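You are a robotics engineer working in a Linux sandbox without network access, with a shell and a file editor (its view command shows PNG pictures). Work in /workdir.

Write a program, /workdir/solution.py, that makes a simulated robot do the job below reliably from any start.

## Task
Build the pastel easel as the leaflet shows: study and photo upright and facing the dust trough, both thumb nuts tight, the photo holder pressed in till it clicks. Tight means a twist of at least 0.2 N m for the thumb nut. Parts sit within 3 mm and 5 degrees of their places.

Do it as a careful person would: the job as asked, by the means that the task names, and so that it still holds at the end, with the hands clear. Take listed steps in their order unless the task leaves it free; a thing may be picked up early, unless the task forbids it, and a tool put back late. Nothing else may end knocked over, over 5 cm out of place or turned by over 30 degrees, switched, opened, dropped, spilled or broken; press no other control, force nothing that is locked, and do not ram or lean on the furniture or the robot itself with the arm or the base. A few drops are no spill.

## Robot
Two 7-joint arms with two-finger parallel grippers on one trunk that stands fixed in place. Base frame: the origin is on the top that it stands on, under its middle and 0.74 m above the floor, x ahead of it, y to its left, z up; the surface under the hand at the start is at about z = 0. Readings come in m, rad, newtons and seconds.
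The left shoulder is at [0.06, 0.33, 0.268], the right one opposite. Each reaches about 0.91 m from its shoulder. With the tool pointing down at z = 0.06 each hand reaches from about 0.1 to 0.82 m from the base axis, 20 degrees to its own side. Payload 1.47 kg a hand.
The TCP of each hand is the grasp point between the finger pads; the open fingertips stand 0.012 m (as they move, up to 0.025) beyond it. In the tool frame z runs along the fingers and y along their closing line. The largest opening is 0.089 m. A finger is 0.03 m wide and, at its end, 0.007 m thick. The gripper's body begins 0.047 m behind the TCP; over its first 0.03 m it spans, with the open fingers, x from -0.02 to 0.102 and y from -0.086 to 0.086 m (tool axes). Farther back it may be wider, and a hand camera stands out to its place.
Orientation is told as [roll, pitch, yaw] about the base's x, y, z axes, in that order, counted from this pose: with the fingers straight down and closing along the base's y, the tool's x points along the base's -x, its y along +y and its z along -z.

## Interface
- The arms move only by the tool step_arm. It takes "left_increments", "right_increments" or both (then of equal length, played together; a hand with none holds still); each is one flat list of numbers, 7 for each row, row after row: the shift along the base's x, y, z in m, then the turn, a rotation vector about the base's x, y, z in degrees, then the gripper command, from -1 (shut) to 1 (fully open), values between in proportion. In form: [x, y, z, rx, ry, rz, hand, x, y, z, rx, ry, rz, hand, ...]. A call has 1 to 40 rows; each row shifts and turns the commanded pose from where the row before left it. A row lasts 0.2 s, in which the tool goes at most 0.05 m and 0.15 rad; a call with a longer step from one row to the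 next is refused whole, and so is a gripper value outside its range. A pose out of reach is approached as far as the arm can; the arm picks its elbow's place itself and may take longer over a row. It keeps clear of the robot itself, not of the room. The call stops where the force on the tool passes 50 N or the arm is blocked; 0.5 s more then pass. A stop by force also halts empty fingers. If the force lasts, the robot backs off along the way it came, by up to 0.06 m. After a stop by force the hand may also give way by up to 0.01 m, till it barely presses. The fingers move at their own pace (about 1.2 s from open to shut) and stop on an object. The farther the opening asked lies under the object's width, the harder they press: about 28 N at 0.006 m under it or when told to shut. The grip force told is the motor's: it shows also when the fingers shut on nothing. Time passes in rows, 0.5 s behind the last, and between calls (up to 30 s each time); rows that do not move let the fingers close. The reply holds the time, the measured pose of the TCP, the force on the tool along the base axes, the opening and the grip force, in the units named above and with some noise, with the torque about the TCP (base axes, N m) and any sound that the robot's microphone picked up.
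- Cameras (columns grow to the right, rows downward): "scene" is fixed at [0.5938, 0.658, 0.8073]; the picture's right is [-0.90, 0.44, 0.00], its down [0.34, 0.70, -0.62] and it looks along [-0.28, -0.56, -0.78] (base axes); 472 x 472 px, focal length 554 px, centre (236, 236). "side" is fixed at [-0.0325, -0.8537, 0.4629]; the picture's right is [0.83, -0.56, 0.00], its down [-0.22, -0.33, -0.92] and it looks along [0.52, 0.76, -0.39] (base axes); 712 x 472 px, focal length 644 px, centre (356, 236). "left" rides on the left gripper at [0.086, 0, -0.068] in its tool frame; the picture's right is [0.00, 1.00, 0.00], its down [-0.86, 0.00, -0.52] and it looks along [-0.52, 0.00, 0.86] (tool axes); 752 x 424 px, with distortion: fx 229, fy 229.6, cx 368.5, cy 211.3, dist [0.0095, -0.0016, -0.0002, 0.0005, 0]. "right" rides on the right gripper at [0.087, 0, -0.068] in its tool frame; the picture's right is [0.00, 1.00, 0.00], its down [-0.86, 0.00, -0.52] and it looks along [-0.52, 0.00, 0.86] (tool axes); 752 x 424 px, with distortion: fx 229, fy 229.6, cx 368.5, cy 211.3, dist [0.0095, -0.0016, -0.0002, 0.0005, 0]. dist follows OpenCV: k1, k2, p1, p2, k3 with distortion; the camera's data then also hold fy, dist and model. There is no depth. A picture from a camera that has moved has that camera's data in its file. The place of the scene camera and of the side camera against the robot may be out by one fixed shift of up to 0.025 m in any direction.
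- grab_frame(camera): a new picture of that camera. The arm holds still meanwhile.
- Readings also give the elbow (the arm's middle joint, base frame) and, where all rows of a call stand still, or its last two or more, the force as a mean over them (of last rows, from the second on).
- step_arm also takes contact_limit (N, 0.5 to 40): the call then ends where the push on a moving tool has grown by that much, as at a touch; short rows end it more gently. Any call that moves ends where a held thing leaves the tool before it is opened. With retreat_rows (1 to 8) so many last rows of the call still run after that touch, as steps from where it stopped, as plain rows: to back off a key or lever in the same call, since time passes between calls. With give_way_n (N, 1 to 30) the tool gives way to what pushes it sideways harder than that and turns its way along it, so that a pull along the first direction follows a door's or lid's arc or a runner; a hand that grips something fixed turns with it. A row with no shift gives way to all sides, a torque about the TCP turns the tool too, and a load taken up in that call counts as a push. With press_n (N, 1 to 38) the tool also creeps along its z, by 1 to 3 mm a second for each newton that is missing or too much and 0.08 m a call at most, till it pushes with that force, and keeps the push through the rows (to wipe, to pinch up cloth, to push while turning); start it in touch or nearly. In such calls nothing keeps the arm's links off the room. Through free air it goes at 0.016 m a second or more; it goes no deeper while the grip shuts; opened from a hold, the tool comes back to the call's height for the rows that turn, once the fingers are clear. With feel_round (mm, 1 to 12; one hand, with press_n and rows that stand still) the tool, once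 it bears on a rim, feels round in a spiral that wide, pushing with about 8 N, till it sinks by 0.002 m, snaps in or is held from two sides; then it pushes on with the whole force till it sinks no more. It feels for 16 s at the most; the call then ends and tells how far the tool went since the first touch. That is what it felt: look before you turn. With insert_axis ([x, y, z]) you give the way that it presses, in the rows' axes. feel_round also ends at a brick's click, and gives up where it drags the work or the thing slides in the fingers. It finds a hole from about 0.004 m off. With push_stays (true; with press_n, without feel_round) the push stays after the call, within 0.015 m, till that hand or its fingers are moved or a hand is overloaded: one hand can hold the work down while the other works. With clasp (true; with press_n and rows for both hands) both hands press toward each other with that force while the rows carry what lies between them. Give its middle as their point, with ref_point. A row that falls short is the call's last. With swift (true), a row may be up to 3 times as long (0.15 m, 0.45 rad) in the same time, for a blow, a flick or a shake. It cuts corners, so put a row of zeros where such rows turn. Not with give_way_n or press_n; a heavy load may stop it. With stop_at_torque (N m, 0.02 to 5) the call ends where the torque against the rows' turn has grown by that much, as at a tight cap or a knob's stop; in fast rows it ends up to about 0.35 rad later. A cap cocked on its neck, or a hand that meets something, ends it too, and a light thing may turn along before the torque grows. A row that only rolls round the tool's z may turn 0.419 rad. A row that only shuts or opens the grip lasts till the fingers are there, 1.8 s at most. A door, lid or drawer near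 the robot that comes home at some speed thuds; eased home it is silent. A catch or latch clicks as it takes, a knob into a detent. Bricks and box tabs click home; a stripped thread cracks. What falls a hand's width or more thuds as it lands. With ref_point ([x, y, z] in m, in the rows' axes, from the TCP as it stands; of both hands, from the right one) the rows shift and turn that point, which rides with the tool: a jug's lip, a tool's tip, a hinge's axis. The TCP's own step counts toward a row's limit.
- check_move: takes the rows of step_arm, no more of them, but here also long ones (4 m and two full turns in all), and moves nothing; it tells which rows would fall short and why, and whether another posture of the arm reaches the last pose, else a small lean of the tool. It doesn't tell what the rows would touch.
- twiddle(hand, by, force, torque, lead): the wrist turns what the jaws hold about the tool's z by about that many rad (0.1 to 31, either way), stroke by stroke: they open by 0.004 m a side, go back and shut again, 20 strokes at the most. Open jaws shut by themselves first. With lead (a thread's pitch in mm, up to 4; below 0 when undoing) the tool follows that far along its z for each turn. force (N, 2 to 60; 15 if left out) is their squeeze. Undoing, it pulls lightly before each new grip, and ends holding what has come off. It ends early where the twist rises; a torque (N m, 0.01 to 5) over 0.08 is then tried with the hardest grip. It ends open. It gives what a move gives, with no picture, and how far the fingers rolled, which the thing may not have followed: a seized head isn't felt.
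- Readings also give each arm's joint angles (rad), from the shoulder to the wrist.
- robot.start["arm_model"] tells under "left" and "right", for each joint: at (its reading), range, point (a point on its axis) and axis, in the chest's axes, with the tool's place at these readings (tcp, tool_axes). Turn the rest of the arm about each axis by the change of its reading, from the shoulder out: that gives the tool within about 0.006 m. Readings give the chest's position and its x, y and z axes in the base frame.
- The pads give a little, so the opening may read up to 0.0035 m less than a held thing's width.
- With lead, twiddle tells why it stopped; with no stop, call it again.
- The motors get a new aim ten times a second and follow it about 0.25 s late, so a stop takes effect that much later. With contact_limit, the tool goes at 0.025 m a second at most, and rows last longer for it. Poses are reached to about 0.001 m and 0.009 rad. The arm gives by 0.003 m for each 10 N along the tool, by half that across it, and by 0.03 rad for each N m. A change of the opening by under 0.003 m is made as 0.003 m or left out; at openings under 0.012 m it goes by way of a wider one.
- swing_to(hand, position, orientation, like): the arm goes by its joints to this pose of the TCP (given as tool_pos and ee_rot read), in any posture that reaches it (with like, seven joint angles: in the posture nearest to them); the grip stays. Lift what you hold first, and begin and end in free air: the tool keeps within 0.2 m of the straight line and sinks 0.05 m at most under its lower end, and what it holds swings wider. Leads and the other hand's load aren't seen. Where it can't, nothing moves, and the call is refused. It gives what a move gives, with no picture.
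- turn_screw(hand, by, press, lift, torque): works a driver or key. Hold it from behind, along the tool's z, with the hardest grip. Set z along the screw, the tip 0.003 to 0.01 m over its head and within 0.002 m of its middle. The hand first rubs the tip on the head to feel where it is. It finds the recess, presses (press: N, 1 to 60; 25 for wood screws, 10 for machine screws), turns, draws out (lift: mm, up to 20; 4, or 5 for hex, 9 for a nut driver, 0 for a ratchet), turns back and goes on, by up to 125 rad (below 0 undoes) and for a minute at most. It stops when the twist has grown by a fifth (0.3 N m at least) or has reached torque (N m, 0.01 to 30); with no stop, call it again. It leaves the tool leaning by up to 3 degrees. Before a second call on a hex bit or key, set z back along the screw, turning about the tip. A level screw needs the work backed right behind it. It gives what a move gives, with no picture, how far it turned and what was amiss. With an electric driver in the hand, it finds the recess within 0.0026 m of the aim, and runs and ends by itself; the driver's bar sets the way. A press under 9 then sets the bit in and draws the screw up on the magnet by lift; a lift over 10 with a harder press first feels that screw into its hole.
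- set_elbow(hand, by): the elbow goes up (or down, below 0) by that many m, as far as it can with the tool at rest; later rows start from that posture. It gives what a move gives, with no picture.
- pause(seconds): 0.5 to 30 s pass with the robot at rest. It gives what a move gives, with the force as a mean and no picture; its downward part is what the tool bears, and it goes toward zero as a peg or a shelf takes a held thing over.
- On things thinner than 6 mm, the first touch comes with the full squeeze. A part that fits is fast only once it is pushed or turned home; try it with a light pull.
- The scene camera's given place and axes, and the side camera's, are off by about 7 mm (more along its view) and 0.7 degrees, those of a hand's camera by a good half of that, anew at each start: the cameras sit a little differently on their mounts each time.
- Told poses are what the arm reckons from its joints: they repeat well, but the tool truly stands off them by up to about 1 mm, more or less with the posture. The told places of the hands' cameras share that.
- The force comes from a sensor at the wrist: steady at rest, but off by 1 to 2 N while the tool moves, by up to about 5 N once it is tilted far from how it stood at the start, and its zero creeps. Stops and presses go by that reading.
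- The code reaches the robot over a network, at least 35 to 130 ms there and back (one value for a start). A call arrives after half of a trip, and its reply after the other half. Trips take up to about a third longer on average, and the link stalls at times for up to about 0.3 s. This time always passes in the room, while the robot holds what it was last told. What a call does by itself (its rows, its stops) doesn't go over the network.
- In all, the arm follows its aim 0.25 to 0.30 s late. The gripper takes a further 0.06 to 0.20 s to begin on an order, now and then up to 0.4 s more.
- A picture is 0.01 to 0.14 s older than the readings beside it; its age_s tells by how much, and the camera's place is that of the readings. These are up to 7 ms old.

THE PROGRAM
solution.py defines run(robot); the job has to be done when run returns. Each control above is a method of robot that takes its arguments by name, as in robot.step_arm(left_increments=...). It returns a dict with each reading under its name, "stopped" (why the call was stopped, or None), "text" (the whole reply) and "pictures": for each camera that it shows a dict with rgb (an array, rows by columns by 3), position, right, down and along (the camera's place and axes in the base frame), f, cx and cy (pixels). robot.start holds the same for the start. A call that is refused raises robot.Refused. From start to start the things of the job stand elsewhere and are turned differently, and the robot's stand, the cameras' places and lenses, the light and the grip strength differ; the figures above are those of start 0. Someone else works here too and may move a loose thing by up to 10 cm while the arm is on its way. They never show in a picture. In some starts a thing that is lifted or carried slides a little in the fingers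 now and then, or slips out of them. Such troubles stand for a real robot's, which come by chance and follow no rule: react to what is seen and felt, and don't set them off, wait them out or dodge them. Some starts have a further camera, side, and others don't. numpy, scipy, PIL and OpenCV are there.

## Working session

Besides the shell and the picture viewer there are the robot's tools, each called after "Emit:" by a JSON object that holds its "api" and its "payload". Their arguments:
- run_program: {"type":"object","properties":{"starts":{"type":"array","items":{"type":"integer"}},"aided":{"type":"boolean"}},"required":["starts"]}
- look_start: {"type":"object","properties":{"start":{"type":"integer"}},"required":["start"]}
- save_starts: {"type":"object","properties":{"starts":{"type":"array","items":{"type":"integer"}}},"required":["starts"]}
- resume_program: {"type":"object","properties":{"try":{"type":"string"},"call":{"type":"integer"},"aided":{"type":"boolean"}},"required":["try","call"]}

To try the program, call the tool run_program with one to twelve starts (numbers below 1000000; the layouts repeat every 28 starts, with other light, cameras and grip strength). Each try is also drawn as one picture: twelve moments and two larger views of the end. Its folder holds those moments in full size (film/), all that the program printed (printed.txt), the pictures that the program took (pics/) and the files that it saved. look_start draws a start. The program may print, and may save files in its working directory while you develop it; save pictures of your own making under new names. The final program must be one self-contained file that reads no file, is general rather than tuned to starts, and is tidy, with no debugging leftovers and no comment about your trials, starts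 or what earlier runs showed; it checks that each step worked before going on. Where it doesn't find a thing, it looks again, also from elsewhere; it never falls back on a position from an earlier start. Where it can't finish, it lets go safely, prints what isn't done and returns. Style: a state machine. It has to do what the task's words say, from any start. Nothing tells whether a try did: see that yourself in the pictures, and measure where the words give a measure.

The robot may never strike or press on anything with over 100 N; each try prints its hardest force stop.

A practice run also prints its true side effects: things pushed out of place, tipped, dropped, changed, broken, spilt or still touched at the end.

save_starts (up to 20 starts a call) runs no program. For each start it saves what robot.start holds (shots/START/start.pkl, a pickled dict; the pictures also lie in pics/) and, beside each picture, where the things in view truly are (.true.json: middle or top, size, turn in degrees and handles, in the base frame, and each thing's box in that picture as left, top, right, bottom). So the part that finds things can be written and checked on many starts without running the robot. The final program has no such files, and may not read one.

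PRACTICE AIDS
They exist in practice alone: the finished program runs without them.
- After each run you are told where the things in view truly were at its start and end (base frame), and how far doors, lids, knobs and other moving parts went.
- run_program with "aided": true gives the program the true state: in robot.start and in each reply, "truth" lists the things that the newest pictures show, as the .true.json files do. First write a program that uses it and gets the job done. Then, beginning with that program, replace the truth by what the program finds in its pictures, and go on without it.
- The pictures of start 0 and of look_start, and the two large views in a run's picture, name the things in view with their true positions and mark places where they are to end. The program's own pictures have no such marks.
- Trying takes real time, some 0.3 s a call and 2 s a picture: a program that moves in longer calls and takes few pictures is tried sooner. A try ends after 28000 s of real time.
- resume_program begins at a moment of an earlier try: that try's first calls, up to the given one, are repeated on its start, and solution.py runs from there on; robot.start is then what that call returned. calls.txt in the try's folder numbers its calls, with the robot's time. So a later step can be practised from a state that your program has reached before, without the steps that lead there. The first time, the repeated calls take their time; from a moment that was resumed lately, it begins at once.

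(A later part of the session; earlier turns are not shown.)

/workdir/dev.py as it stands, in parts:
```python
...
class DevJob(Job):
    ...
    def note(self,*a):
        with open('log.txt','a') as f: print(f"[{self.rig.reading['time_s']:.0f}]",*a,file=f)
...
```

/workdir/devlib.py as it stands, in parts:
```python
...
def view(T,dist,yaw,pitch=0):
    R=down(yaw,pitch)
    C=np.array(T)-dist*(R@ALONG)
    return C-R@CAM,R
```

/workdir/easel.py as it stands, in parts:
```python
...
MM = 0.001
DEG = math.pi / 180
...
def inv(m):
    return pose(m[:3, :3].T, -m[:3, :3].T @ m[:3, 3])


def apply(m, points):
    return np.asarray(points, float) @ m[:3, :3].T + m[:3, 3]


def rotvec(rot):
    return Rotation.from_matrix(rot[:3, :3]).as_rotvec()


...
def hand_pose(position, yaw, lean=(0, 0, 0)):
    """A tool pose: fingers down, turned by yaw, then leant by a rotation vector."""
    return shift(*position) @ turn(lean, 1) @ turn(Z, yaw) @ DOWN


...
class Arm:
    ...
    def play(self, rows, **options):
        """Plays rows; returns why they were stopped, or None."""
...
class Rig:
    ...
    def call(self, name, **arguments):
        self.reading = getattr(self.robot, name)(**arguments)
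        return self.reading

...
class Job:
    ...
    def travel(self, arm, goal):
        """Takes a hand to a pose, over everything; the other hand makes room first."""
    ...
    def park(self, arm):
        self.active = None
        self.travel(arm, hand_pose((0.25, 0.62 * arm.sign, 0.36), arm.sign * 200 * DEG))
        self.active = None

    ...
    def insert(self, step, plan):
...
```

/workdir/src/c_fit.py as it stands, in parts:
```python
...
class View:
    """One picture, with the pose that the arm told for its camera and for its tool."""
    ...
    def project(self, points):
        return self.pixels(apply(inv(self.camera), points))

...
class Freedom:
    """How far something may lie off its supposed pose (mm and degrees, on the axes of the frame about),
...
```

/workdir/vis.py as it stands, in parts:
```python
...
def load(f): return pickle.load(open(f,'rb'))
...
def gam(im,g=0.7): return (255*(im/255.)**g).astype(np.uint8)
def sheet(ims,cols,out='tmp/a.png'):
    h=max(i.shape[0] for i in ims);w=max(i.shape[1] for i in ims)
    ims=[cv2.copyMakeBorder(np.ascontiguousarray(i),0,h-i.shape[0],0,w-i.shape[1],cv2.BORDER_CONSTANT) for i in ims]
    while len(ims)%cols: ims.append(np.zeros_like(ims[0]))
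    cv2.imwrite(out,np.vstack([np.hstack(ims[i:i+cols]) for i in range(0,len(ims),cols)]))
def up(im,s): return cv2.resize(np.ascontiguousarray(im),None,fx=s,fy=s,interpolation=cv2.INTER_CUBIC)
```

```bash
cd /workdir; cat > lg <<'E'
#!/bin/bash
# lg RUN START [from-pattern] 
sed -n "/${3:-.}/,\$p" runs/$1_start$2/log.txt | sed 's/the force on the tool changed by as much as was asked; the commanded pose now lies on the row.s line, as far along as the tool got/TOUCH/' | grep -v '^left_\|^right_\|^chest\|^time_s\|down None\|up None' | cut -c1-220
E
chmod +x lg; ./lg 012 10 'step 2' | grep -v 'sup\|fit\|SAVE' | cut -c1-120; echo; ./lg 012 11 'step 1' | sed '/step 3/,$d'
```

```text
[116] === step 2 ledge
[116] plan ledge 2.95 right 0 0 8
[137] shut 0.022 [-0.3 -0.1  0.2] 27.6
[139] lift None 0.022 [-0.4 -0.1 -1.1]
[147] aim 0 0 [  0.18   0.36 152.43] [ 0.24  0.18 -0.05] [-0.3 -0.3 -0.7] [ 0.03 -0.06 -0.01] 0.022
[150]    free [ -0.31   0.24 139.81] [ 0.24  0.12 -0.1 ] [-0.3 -0.5 -0.6] [ 0.02 -0.06  0.  ] 0.022
[152] aim 0 1 [  0.43   1.47 151.86] [ 0.24  0.23 -0.05] [-0.3 -0.2 -0.8] [ 0.01 -0.06 -0.01] 0.022
[155]    free [  0.34   0.76 139.96] [ 0.24  0.23 -0.05] [-0.3 -0.4 -0.6] [ 0.02 -0.06  0.  ] 0.022
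[158] aim 0 -1 [ -0.86  -0.79 152.46] [ 0.24  0.23 -0.05] [-0.4 -0.3 -0.7] [ 0.03 -0.09 -0.01] 0.022
[160]    TOUCH [ -0.75  -0.88 148.98] [ 0.35  0.52 -0.11] [-0.2 -0.2 -0.7] [ 0.02 -0.05  0.  ] 0.022
[162] aim 1 0 [  0.58  -0.11 152.26] [ 0.07  0.   -0.1 ] [-0.3 -0.2 -0.7] [ 0.03 -0.07 -0.01] 0.022
[165]    free [  0.94  -0.65 140.06] [-0.04  0.   -0.1 ] [-0.2 -0.1 -0.7] [ 0.01 -0.05 -0.01] 0.022
[168] aim -1 0 [ -0.73   0.27 150.46] [ 0.07  0.   -0.1 ] [-0.3 -0.3 -0.8] [ 0.03 -0.07 -0.01] 0.022
[169]    TOUCH [ -1.01   0.24 148.68] [ 0.01  0.52 -0.1 ] [-0.1 -0.2 -0.1] [ 0.05  0.   -0.01] 0.022
[171] aim 0 2 [  0.39   1.55 153.16] [-0.33  0.   -0.09] [-0.5 -0.2 -0.9] [ 0.02 -0.09 -0.01] 0.022
[174]    free [  0.51   1.39 140.76] [-0.33  0.   -0.09] [-0.6 -0.5 -0.7] [ 0.04 -0.11  0.  ] 0.022
[177] aim 0 -2 [ -0.49  -1.04 152.41] [ 0.47  0.12 -0.11] [-0.4 -0.2 -0.9] [ 0.03 -0.08  0.  ] 0.022
[180]    free [ -0.25  -0.77 139.96] [ 0.47  0.01 -0.11] [-0.4 -0.2 -0.9] [ 0.04 -0.11 -0.01] 0.022
[182] aim 2 0 [  1.42   0.34 151.89] [-0.33  0.06 -0.09] [-0.4 -0.2 -1. ] [ 0.02 -0.09 -0.01] 0.022
[185]    free [  2.1    0.19 139.64] [-0.33 -0.06 -0.09] [-0.5 -0.1 -0.8] [ 0.01 -0.08 -0.02] 0.022
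[188] aim -2 0 [ -1.97  -0.16 152.21] [ 0.07  0.35 -0.1 ] [-0.4 -0.1 -1. ] [ 0.01 -0.09 -0.01] 0.022
[189]    TOUCH [ -2.46  -0.53 148.68] [-0.05  0.52 -0.1 ] [-0.1 -0.3  0. ] [0.07 0.03 0.  ] 0.022
[192] aim 0 3 [  0.3    1.96 151.46] [-0.33  0.   -0.03] [-0.4 -0.2 -1.1] [ 0.01 -0.09 -0.01] 0.022
[195]    free [  0.24   2.04 139.46] [-0.33  0.   -0.03] [-0.4 -0.2 -1.2] [-0.01 -0.07  0.  ] 0.022
[197] aim 3 0 [  2.44  -0.8  152.11] [ 0.07  0.35 -0.1 ] [-0.5 -0.3 -0.9] [ 0.04 -0.1  -0.01] 0.022
[200]    free [  2.96  -0.25 139.86] [ 0.36  0.   -0.11] [-0.4 -0.2 -0.9] [ 0.03 -0.07 -0.01] 0.022
[208] aim [ -0.12   0.   152.27] [-0.    0.24  0.01] [-0.5 -0.5 -0.9] [ 0.06 -0.1  -0.01] 0.022
[210] None [ -0.03  -0.36 143.72] [-0.    0.12  0.01] [-0.5 -0.3 -1. ] [ 0.02 -0.1  -0.01] 0.022
[218] None [-0.04  0.57  4.27] [-0.    0.24  0.01] [-0.6 -0.1 -0.9] [ 0.01 -0.1  -0.01] 0.022
[220] stopped in row 7 (right hand): TOUCH [-0.33 -0.65 -0.4 ] [-0.11 -0.16  0.02] [-0.4 -0.2 -0.3] [-0.01 -0.12 -0.01] 
[228] === step 3 study
[228] plan study 0.15 left 1 0 4
[250] shut 0.0052 [-1.2  0.2  0.1] 26.4
[251] lift None 0.0049 [ 0.   0.1 -1. ]
[259] aim 0 0 [  0.77   0.24 123.57] [-0.02 -0.14 -0.01] [-0.2  0.2 -0.9] [-0.05 -0.05  0.03] 0.0049
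[262]    free [  1.19   0.13 111.17] [-0.02 -0.14  0.1 ] [-0.1  0.2 -0.7] [-0.06 -0.05  0.02] 0.0049
[265] aim 0 1 [  0.3    0.96 123.47] [-0.02 -0.14  0.1 ] [ 0.   0.  -1.1] [-0.01 -0.01  0.02] 0.0049
[268]    free [ -0.29   0.75 111.77] [-0.02 -0.14  0.1 ] [-0.1 -0.2 -0.8] [-0.05 -0.02  0.05] 0.0049
[270] aim 0 -1 [  0.86  -1.33 124.77] [-0.02 -0.14 -0.01] [ 0.1  0.2 -0.9] [-0.05 -0.01  0.03] 0.0049
[273]    free [  0.95  -1.13 113.07] [-0.02 -0.14 -0.01] [-0.2  0.1 -0.8] [ 0.   -0.1   0.02] 0.0049
[276] aim 1 0 [  0.93   0.37 123.97] [-0.02 -0.14 -0.01] [ 0.   0.  -0.8] [-0.01 -0.01  0.03] 0.0049
[279]    free [  1.27   0.25 111.77] [-0.02 -0.14 -0.01] [-0.1 -0.2 -0.8] [ 0.01 -0.06  0.03] 0.0049
[281] aim -1 0 [ -0.6    0.06 124.37] [-0.02 -0.14 -0.01] [-0.1 -0.1 -0.8] [ 0.   -0.04  0.04] 0.0049
[283]    TOUCH [ -0.4   -0.03 121.77] [-0.02 -0.14 -0.01] [ 0.2  0.  -0.6] [-0.01  0.    0.03] 0.0049
[285] aim 0 2 [ -0.26   2.17 123.17] [-0.02 -0.14  0.1 ] [-0.1  0.1 -0.9] [-0.03 -0.04  0.03] 0.0049
[288]    free [  0.03   1.64 111.67] [-0.02 -0.14  0.1 ] [ 0.   0.  -0.7] [-0.07 -0.02  0.05] 0.0049
[290] aim 0 -2 [  0.77  -2.04 123.57] [-0.02 -0.14 -0.01] [ 0.   0.  -0.9] [-0.01 -0.02  0.03] 0.0049
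[293]    free [  1.1   -1.65 111.67] [-0.02 -0.14 -0.01] [-0.2 -0.1 -0.8] [ 0.03 -0.09  0.03] 0.0049
[296] aim 2 0 [  1.81   0.48 123.37] [-0.02 -0.14  0.1 ] [-0.3 -0.2 -0.9] [ 0.01 -0.06  0.03] 0.0049
[299]    free [  1.38  -0.05 111.77] [-0.02 -0.14 -0.01] [-0.1 -0.1 -0.9] [-0.01 -0.03  0.03] 0.0049
[301] aim -2 0 [ -1.22  -0.28 123.97] [-0.02 -0.14 -0.01] [-0.1 -0.3 -0.8] [ 0.02 -0.03  0.03] 0.0049
[303]    TOUCH [ -1.08  -0.3  122.27] [-0.02 -0.14 -0.01] [-0.1 -0.1 -1.1] [-0.01 -0.04  0.04] 0.0049
[305] aim 0 3 [  0.76   2.83 124.07] [-0.02 -0.14  0.1 ] [-0.3  0.1 -0.8] [-0.03 -0.06  0.02] 0.0049
[308]    free [  0.8    2.61 112.07] [-0.02 -0.14  0.1 ] [-0.2 -0.4 -0.8] [-0.02 -0.05  0.04] 0.0049
[310] aim 3 0 [  3.96   0.05 124.47] [-0.02 -0.14 -0.01] [-0.2  0.2 -1.1] [-0.05 -0.05  0.02] 0.0049
[314]    free [  3.83   0.21 112.17] [-0.02 -0.14 -0.01] [-0.2 -0.2 -0.4] [ 0.01 -0.04  0.02] 0.0049
[321] aim [ -0.46  -0.33 124.32] [-0.06  0.22 -0.36] [-0.1 -0.2 -0.9] [ 0.   -0.03  0.02] 0.0049
[323] None [ -0.52   0.33 116.52] [-0.06  0.22 -0.25] [-0.1 -0.1 -0.8] [-0.04 -0.02  0.04] 0.0049
[329] None [-0.6  -0.13  2.98] [-0.06  0.33 -0.36] [-0.1 -0.1 -1. ] [-0.01 -0.02  0.04] 0.0049
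[331] stopped in row 5 (left hand): TOUCH [ 0.26 -0.17  2.23] [-0.06  0.05 -0.37] [-0.4  0.5  0.8] [-0.05 -0.07  0.04] 0
[339] === step 4 rail
[339] plan rail 1.45 right 0 1 8
[361] shut 0.0281 [-0.9  0.   0.7] 27.8
[362] lift None 0.0281 [-0.3  0.  -0.7]
[374] aim 0 0 [ 0.01  0.17 30.16] [-0.01 -0.18 -0.19] [-0.2  0.1 -0.6] [-0.01 -0.04 -0.01] 0.0281
[377]    free [-0.19  0.27 18.36] [-0.01 -0.18 -0.19] [-0.5  0.1 -0.4] [-0.02 -0.06  0.  ] 0.0281
[380] aim 0 1 [ 0.29  1.28 29.86] [-0.01 -0.18 -0.19] [-0.4  0.1 -0.5] [-0.02 -0.06  0.  ] 0.0281
[383]    free [-0.01  1.17 17.96] [-0.01 -0.18 -0.19] [-0.5  0.2 -0.5] [-0.04 -0.09  0.  ] 0.0281
[385] aim 0 -1 [ 0.17 -0.92 29.31] [-0.01 -0.06 -0.19] [-0.4  0.  -0.4] [ 0.   -0.07 -0.01] 0.0281
[387]    TOUCH [-0.22 -0.93 26.71] [-0.01 -0.29 -0.19] [-0.3 -0.1  0.3] [0.04 0.02 0.01] 0.0281
[389] aim 1 0 [ 1.69 -0.04 30.06] [-0.01 -0.18 -0.19] [-0.3  0.2 -0.4] [-0.03 -0.06 -0.01] 0.0281
[391]    TOUCH [ 1.74 -0.34 25.81] [-0.01 -0.06 -0.19] [-0.2 -0.2 -0.4] [ 0.   -0.05  0.01] 0.0281
[394] aim -1 0 [-1.2   0.03 29.61] [-0.01 -0.06 -0.19] [-0.3  0.3 -0.5] [-0.05 -0.05 -0.01] 0.0281
[396]    TOUCH [-0.97 -0.07 25.21] [ 0.11 -0.29 -0.19] [-0.7  0.2 -0.5] [-0.04 -0.07  0.  ] 0.0281
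[398] aim 0 2 [-0.77  2.3  30.37] [ 0.11  0.51 -0.14] [-0.3  0.1 -0.6] [-0.03 -0.05 -0.01] 0.0281
[400]    TOUCH [-0.5   1.63 26.67] [ 0.11  0.51 -0.14] [-0.4  0.3 -0.2] [-0.02 -0.05 -0.01] 0.0281
[402] aim 0 -2 [-0.06 -1.4  30.86] [ 0.22 -0.18 -0.14] [-0.3  0.2 -0.5] [-0.04 -0.05 -0.01] 0.0281
[404]    TOUCH [-0.21 -1.74 26.13] [ 0.22 -0.58 -0.02] [-0.5  0.2 -0.1] [-0.02 -0.02  0.01] 0.0281
[406] aim 2 0 [ 1.44  0.16 29.89] [ 0.11  0.22 -0.02] [-0.3  0.3 -0.5] [-0.04 -0.05  0.  ] 0.0281
[409]    free [ 1.32  0.32 17.59] [ 0.11  0.22 -0.02] [-0.5  0.4 -0.5] [-0.06 -0.07 -0.01] 0.0281
[412] aim -2 0 [-2.21  0.62 29.89] [ 0.11  0.22 -0.02] [-0.5  0.2 -0.5] [-0.03 -0.07 -0.01] 0.0281
[414]    TOUCH [-2.36 -0.06 27.06] [ 0.11  0.05 -0.02] [-0.3  0.   0.3] [0.04 0.04 0.01] 0.0281
[416] aim 0 3 [-0.23  3.27 30.19] [ 0.11  0.22 -0.08] [-0.2  0.2 -0.6] [-0.04 -0.04 -0.01] 0.0281
[418]    TOUCH [-0.39  2.83 27.39] [ 0.11 -0.   -0.02] [-0.4  0.3  0.1] [ 0.03  0.01 -0.02] 0.0281
[420] aim 3 0 [ 2.97 -0.17 30.39] [ 0.11  0.22 -0.02] [-0.4  0.2 -0.5] [-0.04 -0.07 -0.01] 0.0281
[421]    TOUCH [ 3.62  0.4  26.96] [ 0.11  0.05 -0.02] [-0.5  0.3  0.1] [ 0.   -0.01  0.  ] 0.0281
[428] aim [ 0.21  0.07 30.86] [ 0.05 -0.62 -0.05] [-0.2  0.1 -0.4] [-0.03 -0.03 -0.01] 0.0281
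[431] None [ 0.45  0.21 22.32] [ 0.11 -0.51 -0.05] [-0.4  0.1 -0.5] [-0.02 -0.05 -0.01] 0.0281
[432] None [-0.27  0.18  4.12] [ 0.17 -0.51 -0.05] [-0.4  0.1 -0.4] [-0.04 -0.03  0.  ] 0.0281
[434] stopped in row 6 (right hand): TOUCH [-0.09 -0.82  1.9 ] [-0.06 -0.22 -0.05] [-0.6 -0.4  1. ] [-0.11 -0.13 -0.01] 

[81] === step 1 post 2
[81] plan post 2 0.22 left 1 0 6
[89]   fit 7 post 2 
      sup 0.85 n 276 off [-1.28 -0.33 -0.26  0.07 -0.55 -0.74] sd [0.54 0.31 0.55 0.09 0.38 0.58]
[97] shut 0.0281 [ 0.  -0.1  0.2] 27.5
[98] lift None 0.0281 [-0.1  0.  -0.7]
[104]   fit 8 base post 1 post 2 
      sup 0.91 n 116 off [-0.31 -0.87  0.09  0.01  0.02 -0.09] sd [0.24 0.15 0.41 0.14 0.14 0.1 ] 
      sup 0.00 n   0 off [0. 0. 0. 0. 0. 0.] sd [0.1  0.1  0.05 0.15 0.15 0.5 ] 
      sup 0.82 n 104 off [-1.59  0.11 -0.33  0.18 -0.37  0.13] sd [0.48 0.08 0.36 0.08 0.2  0.35]
[106]   fit 9 base post 1 post 2 
      sup 0.90 n 116 off [ 0.    0.02  0.08  0.01 -0.01  0.01] sd [0.24 0.13 0.36 0.14 0.13 0.1 ] 
      sup 0.00 n   0 off [0. 0. 0. 0. 0. 0.] sd [0.1  0.1  0.05 0.15 0.15 0.5 ] 
      sup 0.84 n 105 off [-0.17  0.18 -0.07  0.07 -0.04  0.13] sd [0.49 0.08 0.37 0.08 0.17 0.34]
[106] SAVE aligned1 time 105.8
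[107] aim [-0.73  0.06 22.98] [-0.1   0.23 -0.04] [ 0.2 -0.1 -0.7] [0.03 0.03 0.  ] 0.0281
[109] None [-0.4  -0.31 14.78] [-0.1   0.23 -0.04] [ 0.2  0.  -0.6] [0.03 0.02 0.01] 0.0281
[110] None [-0.4  -0.1   3.38] [-0.1   0.23 -0.04] [ 0.   0.2 -0.6] [-0.03  0.02  0.  ] 0.0281
[113] stopped in row 6 (left hand): TOUCH [-0.47 -0.19  0.48] [ 0.02  0.23 -0.04] [-0.2  0.2  0.6] [0.07 0.   0.01] 0.0281
[119]   fit 10 base post 1 post 2 
      sup 0.94 n 163 off [ 0.24  0.91  0.06 -0.07 -0.03 -0.03] sd [0.15 0.12 0.31 0.13 0.13 0.07] 
      sup 0.85 n 173 off [-0.03 -0.06 -0.02 -0.02 -0.   -0.01] sd [0.34 0.31 0.2  0.17 0.18 0.55] 
      sup 0.84 n 173 off [-0.18 -0.1  -0.03 -0.12 -0.2  -1.33] sd [0.34 0.32 0.2  0.17 0.18 0.58]
[119] SAVE state2 time 119.0
[119] === step 2 ledge
[119] plan ledge 6.3 right 0 0 8
[134]   fit 11 ledge 
      sup 0.90 n 132 off [ 0.45  1.09 -0.98 -0.04  0.01 -0.54] sd [0.41 0.41 0.44 1.28 0.39 0.07]
[140] shut 0.022 [-0.4 -0.2  0. ] 28.3
[142] lift None 0.022 [-0.2 -0.3 -1.4]
[147]   fit 12 base post 1 post 2 ledge 
      sup 0.94 n  99 off [ 0.46  1.09 -0.34  0.01 -0.03  0.25] sd [0.46 0.13 0.39 0.15 0.13 0.09] 
      sup 0.00 n   0 off [0. 0. 0. 0. 0. 0.] sd [0.1  0.1  0.05 0.15 0.15 0.5 ] 
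      sup 0.00 n   0 off [0. 0. 0. 0. 0. 0.] sd [0.1  0.1  0.05 0.15 0.15 0.5 ] 
      sup 0.80 n  44 off [-0.89  0.5   0.07 -0.11 -0.25 -0.24] sd [1.25 0.09 0.34 0.39 0.3  0.08]
[149]   fit 13 base post 1 post 2 ledge 
      sup 0.95 n  97 off [ 0.11  0.18 -0.3   0.01  0.01 -0.01] sd [0.46 0.13 0.34 0.15 0.13 0.09] 
      sup 0.00 n   0 off [0. 0. 0. 0. 0. 0.] sd [0.1  0.1  0.05 0.15 0.15 0.5 ] 
      sup 0.00 n   0 off [0. 0. 0. 0. 0. 0.] sd [0.1  0.1  0.05 0.15 0.15 0.5 ] 
      sup 0.78 n  48 off [-0.43  0.21  0.12 -0.06  0.32 -0.03] sd [1.21 0.09 0.35 0.39 0.31 0.07]
[149] SAVE aligned2 time 148.8
[150] aim 0 0 [  0.01   0.22 152.09] [-0.   -0.05  0.14] [-0.1  0.  -0.7] [ 0.   -0.02  0.  ] 0.022
[153]    free [  0.1    0.28 140.39] [-0.   -0.05  0.25] [ 0.  -0.2 -0.6] [ 0.   -0.02  0.  ] 0.022
[156] aim 0 1 [ -0.12   0.82 150.99] [-0.   -0.05  0.14] [ 0.1  0.1 -1. ] [-0.01  0.01  0.  ] 0.022
[159]    free [ -0.43   0.9  139.29] [-0.   -0.05  0.14] [ 0.  -0.3 -0.8] [ 0.01 -0.02  0.  ] 0.022
[161] aim 0 -1 [  0.04  -0.52 151.39] [-0.   -0.05  0.25] [-0.2 -0.2 -0.7] [ 0.02 -0.04  0.  ] 0.022
[164]    free [  0.26  -0.66 139.59] [-0.   -0.05  0.14] [ 0.3 -0.1 -0.8] [0.01 0.02 0.  ] 0.022
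[167] aim 1 0 [  0.01   0.26 152.89] [ 0.06 -0.05  0.14] [ 0.1 -0.2 -1.3] [0.03 0.   0.  ] 0.022
[170]    free [  0.02  -0.05 140.29] [-0.06 -0.05  0.25] [-0.4 -0.6 -0.6] [ 0.07 -0.08  0.01] 0.022
[172] aim -1 0 [ -1.18  -0.22 151.19] [-0.06 -0.05  0.25] [-0.2 -0.3 -0.8] [ 0.05 -0.04  0.  ] 0.022
[174]    TOUCH [ -1.39   0.39 150.03] [0.06 0.3  0.14] [-0.3 -0.4  0.2] [0.07 0.08 0.  ] 0.022
[176] aim 0 2 [ -0.19   2.05 152.29] [ 0.06 -0.05  0.14] [ 0.1 -0.8 -0.8] [0.12 0.   0.  ] 0.022
[177]    TOUCH [ -0.22   2.04 150.08] [-0.06  0.18  0.25] [-0.3 -0.3 -0.3] [0.05 0.04 0.01] 0.022
[179] aim 0 -2 [ -0.05  -2.43 152.59] [-0.   -0.05  0.25] [-0.1 -0.1 -0.9] [ 0.02 -0.02  0.  ] 0.022
[182]    free [  0.21  -1.71 140.69] [-0.   -0.05  0.25] [ 0.  -0.2 -1. ] [ 0.05 -0.03  0.  ] 0.022
[185] aim 2 0 [  2.44  -0.35 151.59] [-0.   -0.05  0.14] [-0.2 -0.1 -1.2] [ 0.02 -0.03  0.  ] 0.022
[188]    free [  2.24  -0.34 139.99] [-0.06 -0.05  0.25] [-0.1 -0.5 -0.9] [ 0.06 -0.01  0.01] 0.022
[190] aim -2 0 [ -1.89  -0.06 152.39] [-0.06 -0.05  0.25] [-0.1 -0.2 -0.9] [ 0.03 -0.02  0.  ] 0.022
[192]    TOUCH [ -2.14  -0.27 150.24] [-0.06  0.07  0.25] [ 0.   0.1 -0.8] [-0.01  0.03  0.  ] 0.022
[194] aim 0 3 [  0.59   2.43 151.59] [-0.06 -0.05  0.14] [-0.2 -0.6 -1.2] [ 0.09 -0.04  0.  ] 0.022
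[195]    TOUCH [  0.69   3.12 150.04] [-0.    0.07  0.25] [ 0.1 -0.3 -0.4] [0.03 0.1  0.01] 0.022
[197] aim 3 0 [  2.03  -0.04 151.89] [ 0.06 -0.05  0.14] [-0.2 -0.1 -1.1] [ 0.01 -0.04  0.  ] 0.022
[200]    free [  2.14  -0.34 139.99] [-0.06 -0.05  0.25] [-0.1 -0.2 -0.8] [0.03 0.   0.01] 0.022
[205]   fit 14 base post 1 post 2 ledge 
      sup 0.95 n  99 off [-0.2  -0.11  0.16  0.   -0.01 -0.01] sd [0.45 0.13 0.39 0.15 0.13 0.09] 
      sup 0.00 n   0 off [0. 0. 0. 0. 0. 0.] sd [0.1  0.1  0.05 0.15 0.15 0.5 ] 
      sup 0.00 n   0 off [0. 0. 0. 0. 0. 0.] sd [0.1  0.1  0.05 0.15 0.15 0.5 ] 
      sup 0.80 n  47 off [-0.5  -0.   -0.12  0.01 -0.06  0.1 ] sd [1.23 0.09 0.34 0.39 0.29 0.08]
[207]   fit 15 base post 1 post 2 ledge 
      sup 0.95 n  96 off [ 0.27  0.01 -0.11  0.01 -0.02  0.01] sd [0.46 0.13 0.35 0.15 0.13 0.09] 
      sup 0.00 n   0 off [0. 0. 0. 0. 0. 0.] sd [0.1  0.1  0.05 0.15 0.15 0.5 ] 
      sup 0.00 n   0 off [0. 0. 0. 0. 0. 0.] sd [0.1  0.1  0.05 0.15 0.15 0.5 ] 
      sup 0.85 n  47 off [ 0.22  0.06  0.74 -0.03 -0.57  0.13] sd [1.21 0.09 0.32 0.39 0.29 0.07]
[208] aim [ -0.04   0.61 152.43] [ 0.42  0.24 -0.51] [ 0.  -0.4 -1.5] [ 0.06 -0.01  0.  ] 0.022
[211] stopped in row 8 (right hand): TOUCH [  0.31   0.8  146.48] [ 0.08  0.64 -0.4 ] [ 0.  -0.2  1. ] [0.03 0.19 0.02] 0.022
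[217]   fit 16 base post 1 post 2 ledge 
      sup 0.85 n 172 off [-0.79 -0.35  0.17 -0.02  0.04  0.15] sd [0.15 0.12 0.31 0.14 0.13 0.07] 
      sup 0.85 n 163 off [-0.08 -0.1  -0.02 -0.03 -0.63 -0.32] sd [0.35 0.3  0.2  0.17 0.18 0.52] 
      sup 0.42 n 164 off [-0.34 -0.52 -0.    0.02  0.45 -2.09] sd [0.36 0.33 0.2  0.18 0.19 0.85] 
      sup 0.37 n  84 off [ 0.14 -0.11  0.04  0.01 -0.03  0.39] sd [0.45 0.36 0.48 0.48 0.49 0.27]
[217] SAVE state3 time 217.4
```

```bash
cd /workdir; cat >> dv.py <<'E'
def loadfit(f):
    tag,bs,where,vs=load(f); views=[]
    for rgb,told,focal,centre,dist,off,tool,gap in vs:
        m=Freedom((5,5,5,.6,.6,.6));m.offset=off
        v=View(dict(rgb=rgb,right=told[:3,0],down=told[:3,1],along=told[:3,2],position=told[:3,3],f=focal[0],fy=focal[1],cx=centre[0],cy=centre[1],dist=dist),m,tool,gap)
        views.append(v)
    return tag,bs,where,views
def zoom(view,point,half,s=6,g=0.6):
    u,v=view.project(np.array(point)).round().astype(int)
    im=cv2.copyMakeBorder(view.rgb[:,:,::-1].astype(np.uint8),300,300,300,300,cv2.BORDER_CONSTANT)
    return gam(up(im[v+300-half:v+300+half,u+300-half:u+300+half],s),g)[::-1,::-1]
E
./lg 012 10 'step 3' | grep -A6 'fit' | head -90; python - <<'E'
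from dv import *
ims=[]
for st in (10,11):
    tag,bs,w,vs=loadfit(f'runs/012_start{st}/fits/010.pkl')
    for p in('post 1','post 2'): ims.append(zoom(vs[0],apply(w[p],[0,0,.175]),40))
    tag,bs,w,vs=loadfit(f'runs/012_start{st}/fits/011.pkl')
    for s in(-1,1): ims.append(zoom(vs[0],apply(w['ledge'],[s*.09,0,.014]),40))
sheet(ims,4)
E
```

```text
[243]   fit 17 study 
      sup 0.53 n 166 off [-0.31  1.56  0.26 -1.01 -0.25 -0.94] sd [0.72 0.37 0.65 0.23 0.43 0.09]
[250] shut 0.0052 [-1.2  0.2  0.1] 26.4
[251] lift None 0.0049 [ 0.   0.1 -1. ]
[256]   fit 18 base post 1 post 2 ledge study 
      sup 0.88 n 182 off [ 1.66  1.05 -0.8   0.05 -0.1  -0.09] sd [0.15 0.15 0.41 0.11 0.1  0.07] 
      sup 0.71 n  48 off [ 0.02  0.01  0.   -0.08  0.09 -0.11] sd [0.1  0.1  0.05 0.11 0.11 0.45] 
      sup 0.68 n  14 off [ 0.    0.02  0.   -0.05  0.    0.11] sd [0.1  0.1  0.05 0.14 0.15 0.49] 
      sup 0.97 n  24 off [-0.   -0.08 -0.    0.01  0.    0.01] sd [0.25 0.2  0.12 0.12 0.12 0.16] 
      sup 0.86 n  63 off [-0.7   0.21 -0.67 -0.07 -0.48  0.06] sd [0.4  0.14 1.26 0.1  0.25 0.11]
[258]   fit 19 base post 1 post 2 ledge study 
      sup 0.87 n 175 off [-0.17 -0.16  0.34  0.    0.01  0.02] sd [0.15 0.14 0.39 0.11 0.1  0.07] 
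      sup 0.83 n  59 off [ 0.01 -0.    0.    0.01  0.05 -0.01] sd [0.1  0.1  0.05 0.11 0.11 0.45] 
      sup 0.62 n  12 off [ 0.    0.01 -0.   -0.01  0.    0.03] sd [0.1  0.1  0.05 0.15 0.15 0.49] 
      sup 0.97 n  24 off [ 0.   -0.09 -0.    0.01 -0.    0.03] sd [0.25 0.19 0.12 0.12 0.12 0.15] 
      sup 0.91 n  52 off [ 0.48  0.09 -0.    0.05  0.73 -0.07] sd [0.39 0.14 1.26 0.12 0.24 0.13]
[258] SAVE aligned3 time 258.0
--
[318]   fit 20 base post 1 post 2 ledge study 
      sup 0.89 n 180 off [ 0.23  0.08 -0.41  0.01  0.07  0.01] sd [0.15 0.15 0.39 0.11 0.1  0.07] 
      sup 0.71 n  38 off [-0.01  0.01  0.   -0.07 -0.06 -0.04] sd [0.1  0.1  0.05 0.11 0.12 0.47] 
      sup 0.70 n  13 off [ 0.    0.01 -0.   -0.04  0.    0.06] sd [0.1  0.1  0.05 0.14 0.15 0.49] 
      sup 0.99 n  24 off [ 0.    0.06  0.   -0.01  0.   -0.02] sd [0.25 0.19 0.12 0.12 0.12 0.15] 
      sup 0.87 n  64 off [-0.13 -0.01  0.09 -0.04 -0.75  0.01] sd [0.38 0.12 1.21 0.09 0.22 0.1 ]
[320]   fit 21 base post 1 post 2 ledge study 
      sup 0.83 n 185 off [-0.31 -0.14 -0.06 -0.04  0.07 -0.06] sd [0.16 0.14 0.38 0.11 0.1  0.07] 
      sup 0.75 n  54 off [-0.01  0.    0.    0.01 -0.08 -0.09] sd [0.1  0.1  0.05 0.11 0.11 0.46] 
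      sup 0.65 n   8 off [ 0.    0.01 -0.   -0.02  0.    0.04] sd [0.1  0.1  0.05 0.15 0.15 0.49] 
      sup 0.98 n  24 off [ 0.    0.02 -0.   -0.    0.   -0.01] sd [0.25 0.19 0.12 0.12 0.12 0.15] 
      sup 0.92 n  53 off [-0.11 -0.05  0.02 -0.    0.27  0.04] sd [0.39 0.14 1.25 0.12 0.23 0.12]
[321] aim [ -0.46  -0.33 124.32] [-0.06  0.22 -0.36] [-0.1 -0.2 -0.9] [ 0.   -0.03  0.02] 0.0049
--
[339]   fit 22 base post 1 post 2 ledge study 
      sup 0.89 n 132 off [-0.17 -0.33  0.41 -0.04  0.02  0.1 ] sd [0.16 0.14 0.35 0.14 0.14 0.08] 
      sup 0.89 n 111 off [-0.01 -0.08 -0.02  0.14  0.03  1.25] sd [0.36 0.33 0.2  0.17 0.19 0.59] 
      sup 0.79 n 128 off [ 0.06  0.19 -0.01  0.03 -0.13  0.47] sd [0.36 0.32 0.2  0.17 0.19 0.68] 
      sup 0.93 n  37 off [-0.24  0.04 -0.01  0.    0.02 -0.19] sd [0.5  0.36 0.49 0.48 0.49 0.26] 
      sup 0.91 n  53 off [-0.   -0.09 -0.02  0.03  0.09 -0.41] sd [1.   0.75 0.49 0.36 0.48 0.26]
[339] SAVE state4 time 339.4
--
[354]   fit 23 rail 
      sup 0.85 n 234 off [-0.54  0.25  0.76 -0.1  -0.06 -0.41] sd [0.29 0.31 0.32 1.1  0.13 0.05]
[361] shut 0.0281 [-0.9  0.   0.7] 27.8
[362] lift None 0.0281 [-0.3  0.  -0.7]
[371]   fit 24 base post 1 post 2 ledge study rail 
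      sup 0.88 n 113 off [-1.6  -0.68  0.16 -0.    0.01 -0.04] sd [0.16 0.24 0.48 0.15 0.14 0.1 ] 
      sup 0.00 n   0 off [0. 0. 0. 0. 0. 0.] sd [0.1  0.1  0.05 0.15 0.15 0.5 ] 
      sup 0.00 n   0 off [0. 0. 0. 0. 0. 0.] sd [0.1  0.1  0.05 0.15 0.15 0.5 ] 
      sup 0.00 n   0 off [0. 0. 0. 0. 0. 0.] sd [0.25 0.25 0.12 0.12 0.12 0.18] 
      sup 0.00 n   0 off [0. 0. 0. 0. 0. 0.] sd [0.25 0.25 0.12 0.12 0.12 0.18] 
      sup 0.79 n  90 off [-0.97  0.21  0.26 -0.12 -0.1   0.11] sd [0.08 0.11 0.13 0.37 0.13 0.05]
[373]   fit 25 base post 1 post 2 ledge study rail 
      sup 0.89 n 113 off [ 0.31 -0.03  0.28 -0.01  0.01  0.02] sd [0.15 0.23 0.45 0.15 0.14 0.09] 
      sup 0.00 n   0 off [0. 0. 0. 0. 0. 0.] sd [0.1  0.1  0.05 0.15 0.15 0.5 ] 
      sup 0.00 n   0 off [0. 0. 0. 0. 0. 0.] sd [0.1  0.1  0.05 0.15 0.15 0.5 ] 
      sup 0.00 n   0 off [0. 0. 0. 0. 0. 0.] sd [0.25 0.25 0.12 0.12 0.12 0.18] 
      sup 0.00 n   0 off [0. 0. 0. 0. 0. 0.] sd [0.25 0.25 0.12 0.12 0.12 0.18] 
      sup 0.79 n  89 off [ 0.   -0.01 -0.4   0.01 -0.08 -0.08] sd [0.08 0.12 0.14 0.37 0.13 0.05]
--
[426]   fit 26 base post 1 post 2 ledge study rail 
      sup 0.89 n 111 off [-0.12  0.18 -0.22  0.01  0.01 -0.04] sd [0.16 0.24 0.49 0.15 0.14 0.1 ] 
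      sup 0.00 n   0 off [0. 0. 0. 0. 0. 0.] sd [0.1  0.1  0.05 0.15 0.15 0.5 ] 
      sup 0.00 n   0 off [0. 0. 0. 0. 0. 0.] sd [0.1  0.1  0.05 0.15 0.15 0.5 ] 
      sup 0.00 n   0 off [0. 0. 0. 0. 0. 0.] sd [0.25 0.25 0.12 0.12 0.12 0.18] 
      sup 0.00 n   0 off [0. 0. 0. 0. 0. 0.] sd [0.25 0.25 0.12 0.12 0.12 0.18] 
      sup 0.79 n  90 off [-0.03  0.09  0.26 -0.03 -0.    0.09] sd [0.09 0.11 0.15 0.37 0.14 0.05]
[427]   fit 27 base post 1 post 2 ledge study rail 
      sup 0.89 n 114 off [ 0.13 -0.2   0.23 -0.    0.01 -0.01] sd [0.15 0.23 0.44 0.15 0.14 0.1 ] 
      sup 0.00 n   0 off [0. 0. 0. 0. 0. 0.] sd [0.1  0.1  0.05 0.15 0.15 0.5 ] 
      sup 0.00 n   0 off [0. 0. 0. 0. 0. 0.] sd [0.1  0.1  0.05 0.15 0.15 0.5 ] 
      sup 0.00 n   0 off [0. 0. 0. 0. 0. 0.] sd [0.25 0.25 0.12 0.12 0.12 0.18] 
      sup 0.00 n   0 off [0. 0. 0. 0. 0. 0.] sd [0.25 0.25 0.12 0.12 0.12 0.18] 
      sup 0.78 n  86 off [ 0.27  0.08 -0.49 -0.03 -0.05 -0.01] sd [0.09 0.12 0.15 0.37 0.14 0.06]
--
[442]   fit 28 base post 1 post 2 ledge study rail 
      sup 0.60 n 163 off [ 0.53 -0.51 -0.06  0.    0.01 -0.07] sd [0.28 0.17 0.36 0.12 0.12 0.09] 
      sup 0.77 n  73 off [ 0.12  0.18 -0.02 -0.06  0.27 -2.2 ] sd [0.36 0.33 0.2  0.21 0.21 0.71] 
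      sup 0.76 n  73 off [-0.03  0.07 -0.01  0.03  0.28  4.4 ] sd [0.36 0.33 0.2  0.21 0.21 0.66] 
      sup 0.80 n  37 off [ 0.8  -0.15  0.06  0.11 -0.03  0.12] sd [0.64 0.39 0.5  0.48 0.49 0.28] 
      sup 0.00 n   0 off [0. 0. 0. 0. 0. 0.] sd [1.  1.  0.5 0.5 0.5 0.7] 
      sup 0.81 n 161 off [-0.15 -0.22  0.79  0.42 -0.01  0.14] sd [0.52 0.43 0.37 0.42 0.29 0.15]
```

View /workdir/tmp/a.png

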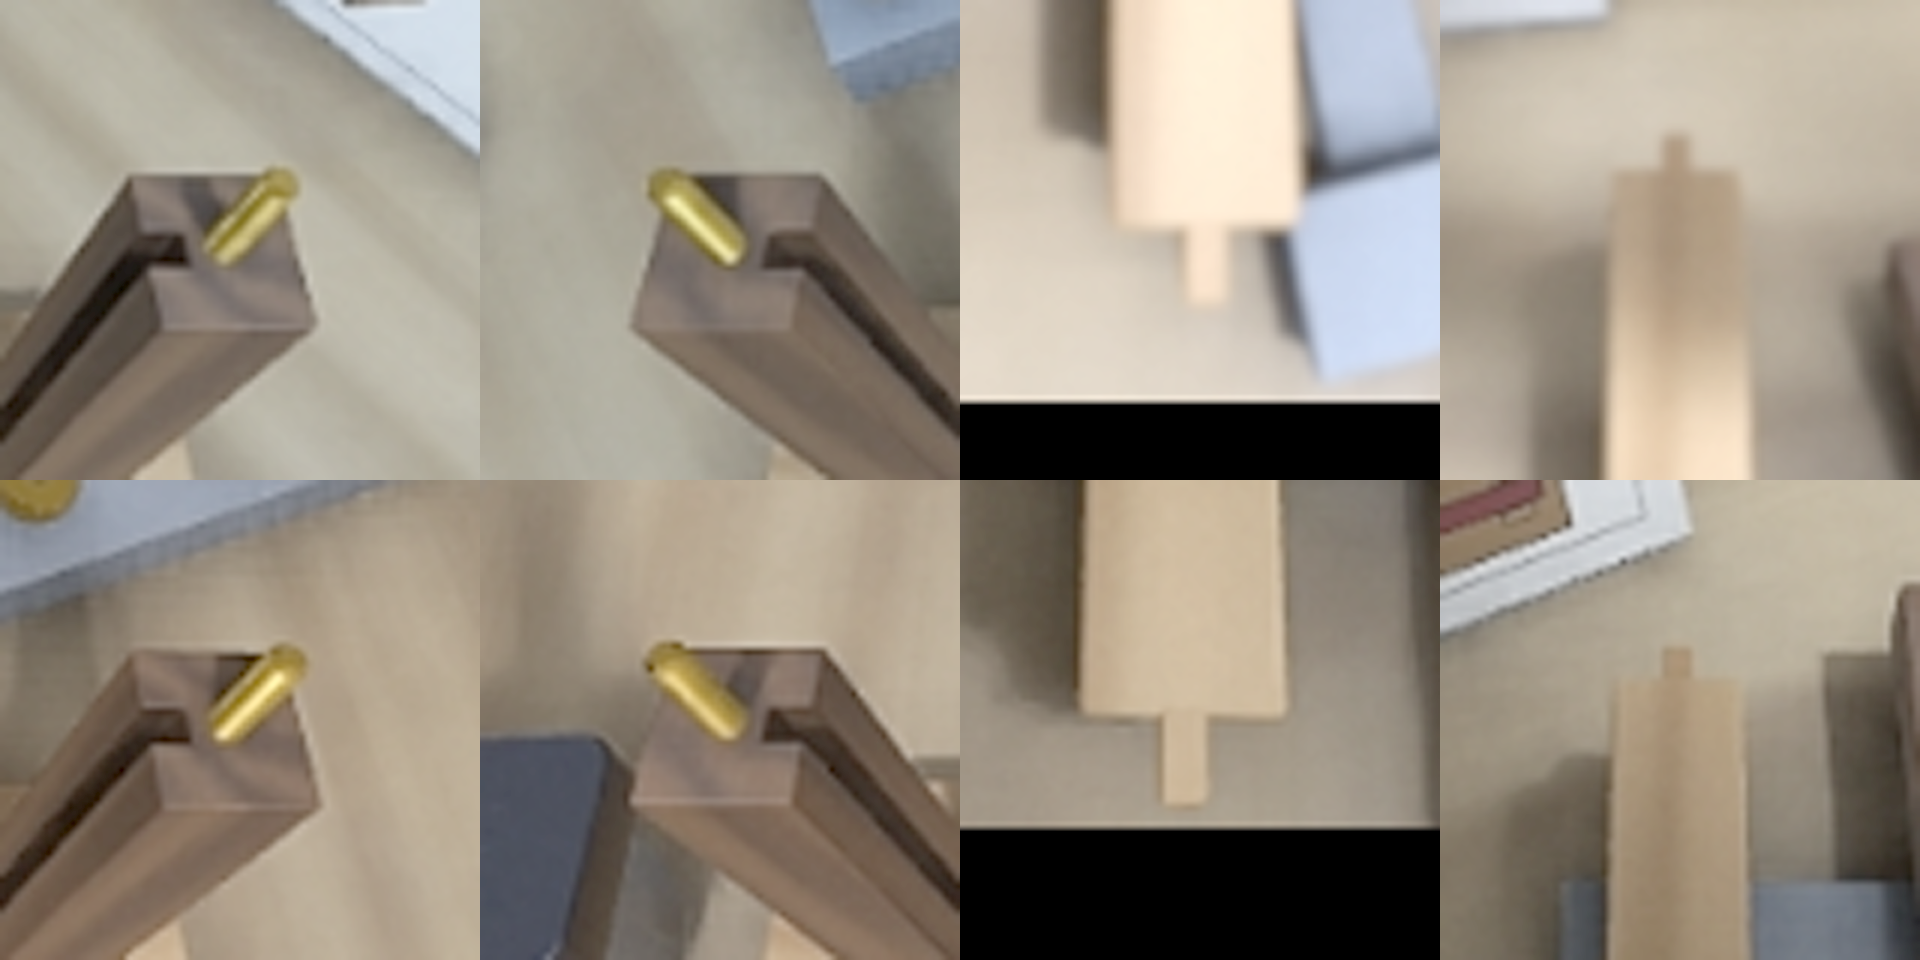

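```bash
cd /workdir
cat > solution.py <<'E'
import sys,traceback
sys.path.insert(0,'/workdir')
from dev import *
def run(robot):
    job=DevJob(robot); rig=job.rig; arm=rig.left
    job.park(rig.right)
    job.travel(arm,hand_pose((0.3,0.05,0.25),100*DEG))
    T0=arm.pose
    def rel(): 
        r=inv(T0)@arm.pose; return np.r_[r[:3,3]/MM,rotvec(r)/DEG].round(2)
    def inc(d,n=1,still=0):
        v=T0[:3,:3]@np.array(d)*MM/n
        arm.play([[*map(float,v),0,0,0,1]]*n+[[0]*6+[1]]*still)
    def wait(k):
        for i in range(k): rig.call('pause',seconds=0.5); job.note('      wait',rel())
    wait(2)
    c=np.zeros(3)
    for d,n in [((0,0,-14),3),((0,0,12),12),((3,0,0),1),((-3,0,0),1),((0,3,0),1),((0,-3,0),1)]:
        inc(d,n); c+=d; job.note('cmd',c,rel()); wait(3)
    for ax in range(3):
        for sg in (1,-1):
            for k in range(9):
                d=np.eye(3)[ax]*0.25*sg; inc(d,1,2); c+=d; job.note('cmd',c,rel())
    rng=np.random.default_rng(0)
    for k in range(25):
        d=rng.integers(-3,4,3)-np.round(c*0.5); inc(d,1,3); c+=d; job.note('cmd',c,rel(),(rel()[:3]-c).round(2))
E
```

```text
(no output)
```

Emit:
{"api": "run_program", "payload": {"starts": [11], "aided": true}}

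```text
start 11: the program ran to its end; ended at 143 s after 109 calls; force stops 0; side effects: none; picture: runs/013_start11/film.png
truly, at the start (base frame, m): easel base middle [0.232, -0.045, 0.015], turned -3.0 degrees; grooved post middle [0.392, 0.293, 0.104], turned -72.0 degrees; hand rest fork middle [0.33, 0.273, 0.046], turned -72.0 degrees; grooved post middle [0.41, 0.235, 0.104], turned 108.0 degrees; hand rest fork middle [0.345, 0.225, 0.046], turned -72.0 degrees; mounted sunset study middle [0.482, 0.243, 0.066], turned -72.0 degrees; ledge rail middle [0.412, -0.233, 0.026], turned -28.0 degrees; top rail middle [0.385, -0.283, 0.019], turned -28.0 degrees; small photo card middle [0.452, 0.172, 0.044], turned -72.0 degrees; dust trough middle [0.357, -0.336, 0.023], turned -28.0 degrees; red hand rest stick middle [0.33, -0.386, 0.018], turned -28.0 degrees; thumb nut middle [0.357, 0.171, 0.033], turned -72.0 degrees; thumb nut middle [0.373, 0.124, 0.033], turned -72.0 degrees; photo holder middle [0.234, 0.219, 0.008], turned -27.0 degrees; grey batten rest middle [0.372, -0.308, 0.009], turned -118.0 degrees; grey parts stand middle [0.41, 0.22, 0.017], turned -72.0 degrees
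truly, at the end (base frame, m): easel base middle [0.232, -0.045, 0.015], turned -3.0 degrees; grooved post middle [0.392, 0.293, 0.104], turned -72.0 degrees; hand rest fork middle [0.33, 0.273, 0.046], turned -72.0 degrees; grooved post middle [0.41, 0.235, 0.104], turned 108.0 degrees; hand rest fork middle [0.345, 0.225, 0.046], turned -72.0 degrees; mounted sunset study middle [0.482, 0.243, 0.066], turned -72.0 degrees; ledge rail middle [0.412, -0.233, 0.026], turned -28.0 degrees; top rail middle [0.385, -0.283, 0.019], turned -28.0 degrees; small photo card middle [0.452, 0.172, 0.044], turned -72.0 degrees; dust trough middle [0.357, -0.336, 0.023], turned -28.0 degrees; red hand rest stick middle [0.33, -0.386, 0.018], turned -28.0 degrees; thumb nut middle [0.357, 0.171, 0.033], turned -72.0 degrees; thumb nut middle [0.373, 0.124, 0.033], turned -72.0 degrees; photo holder middle [0.234, 0.219, 0.008], turned -27.0 degrees; grey parts stand middle [0.41, 0.22, 0.017], turned -72.0 degrees; small yellow bottle middle [0.3, -0.62, 0.056], turned -75.0 degrees
```

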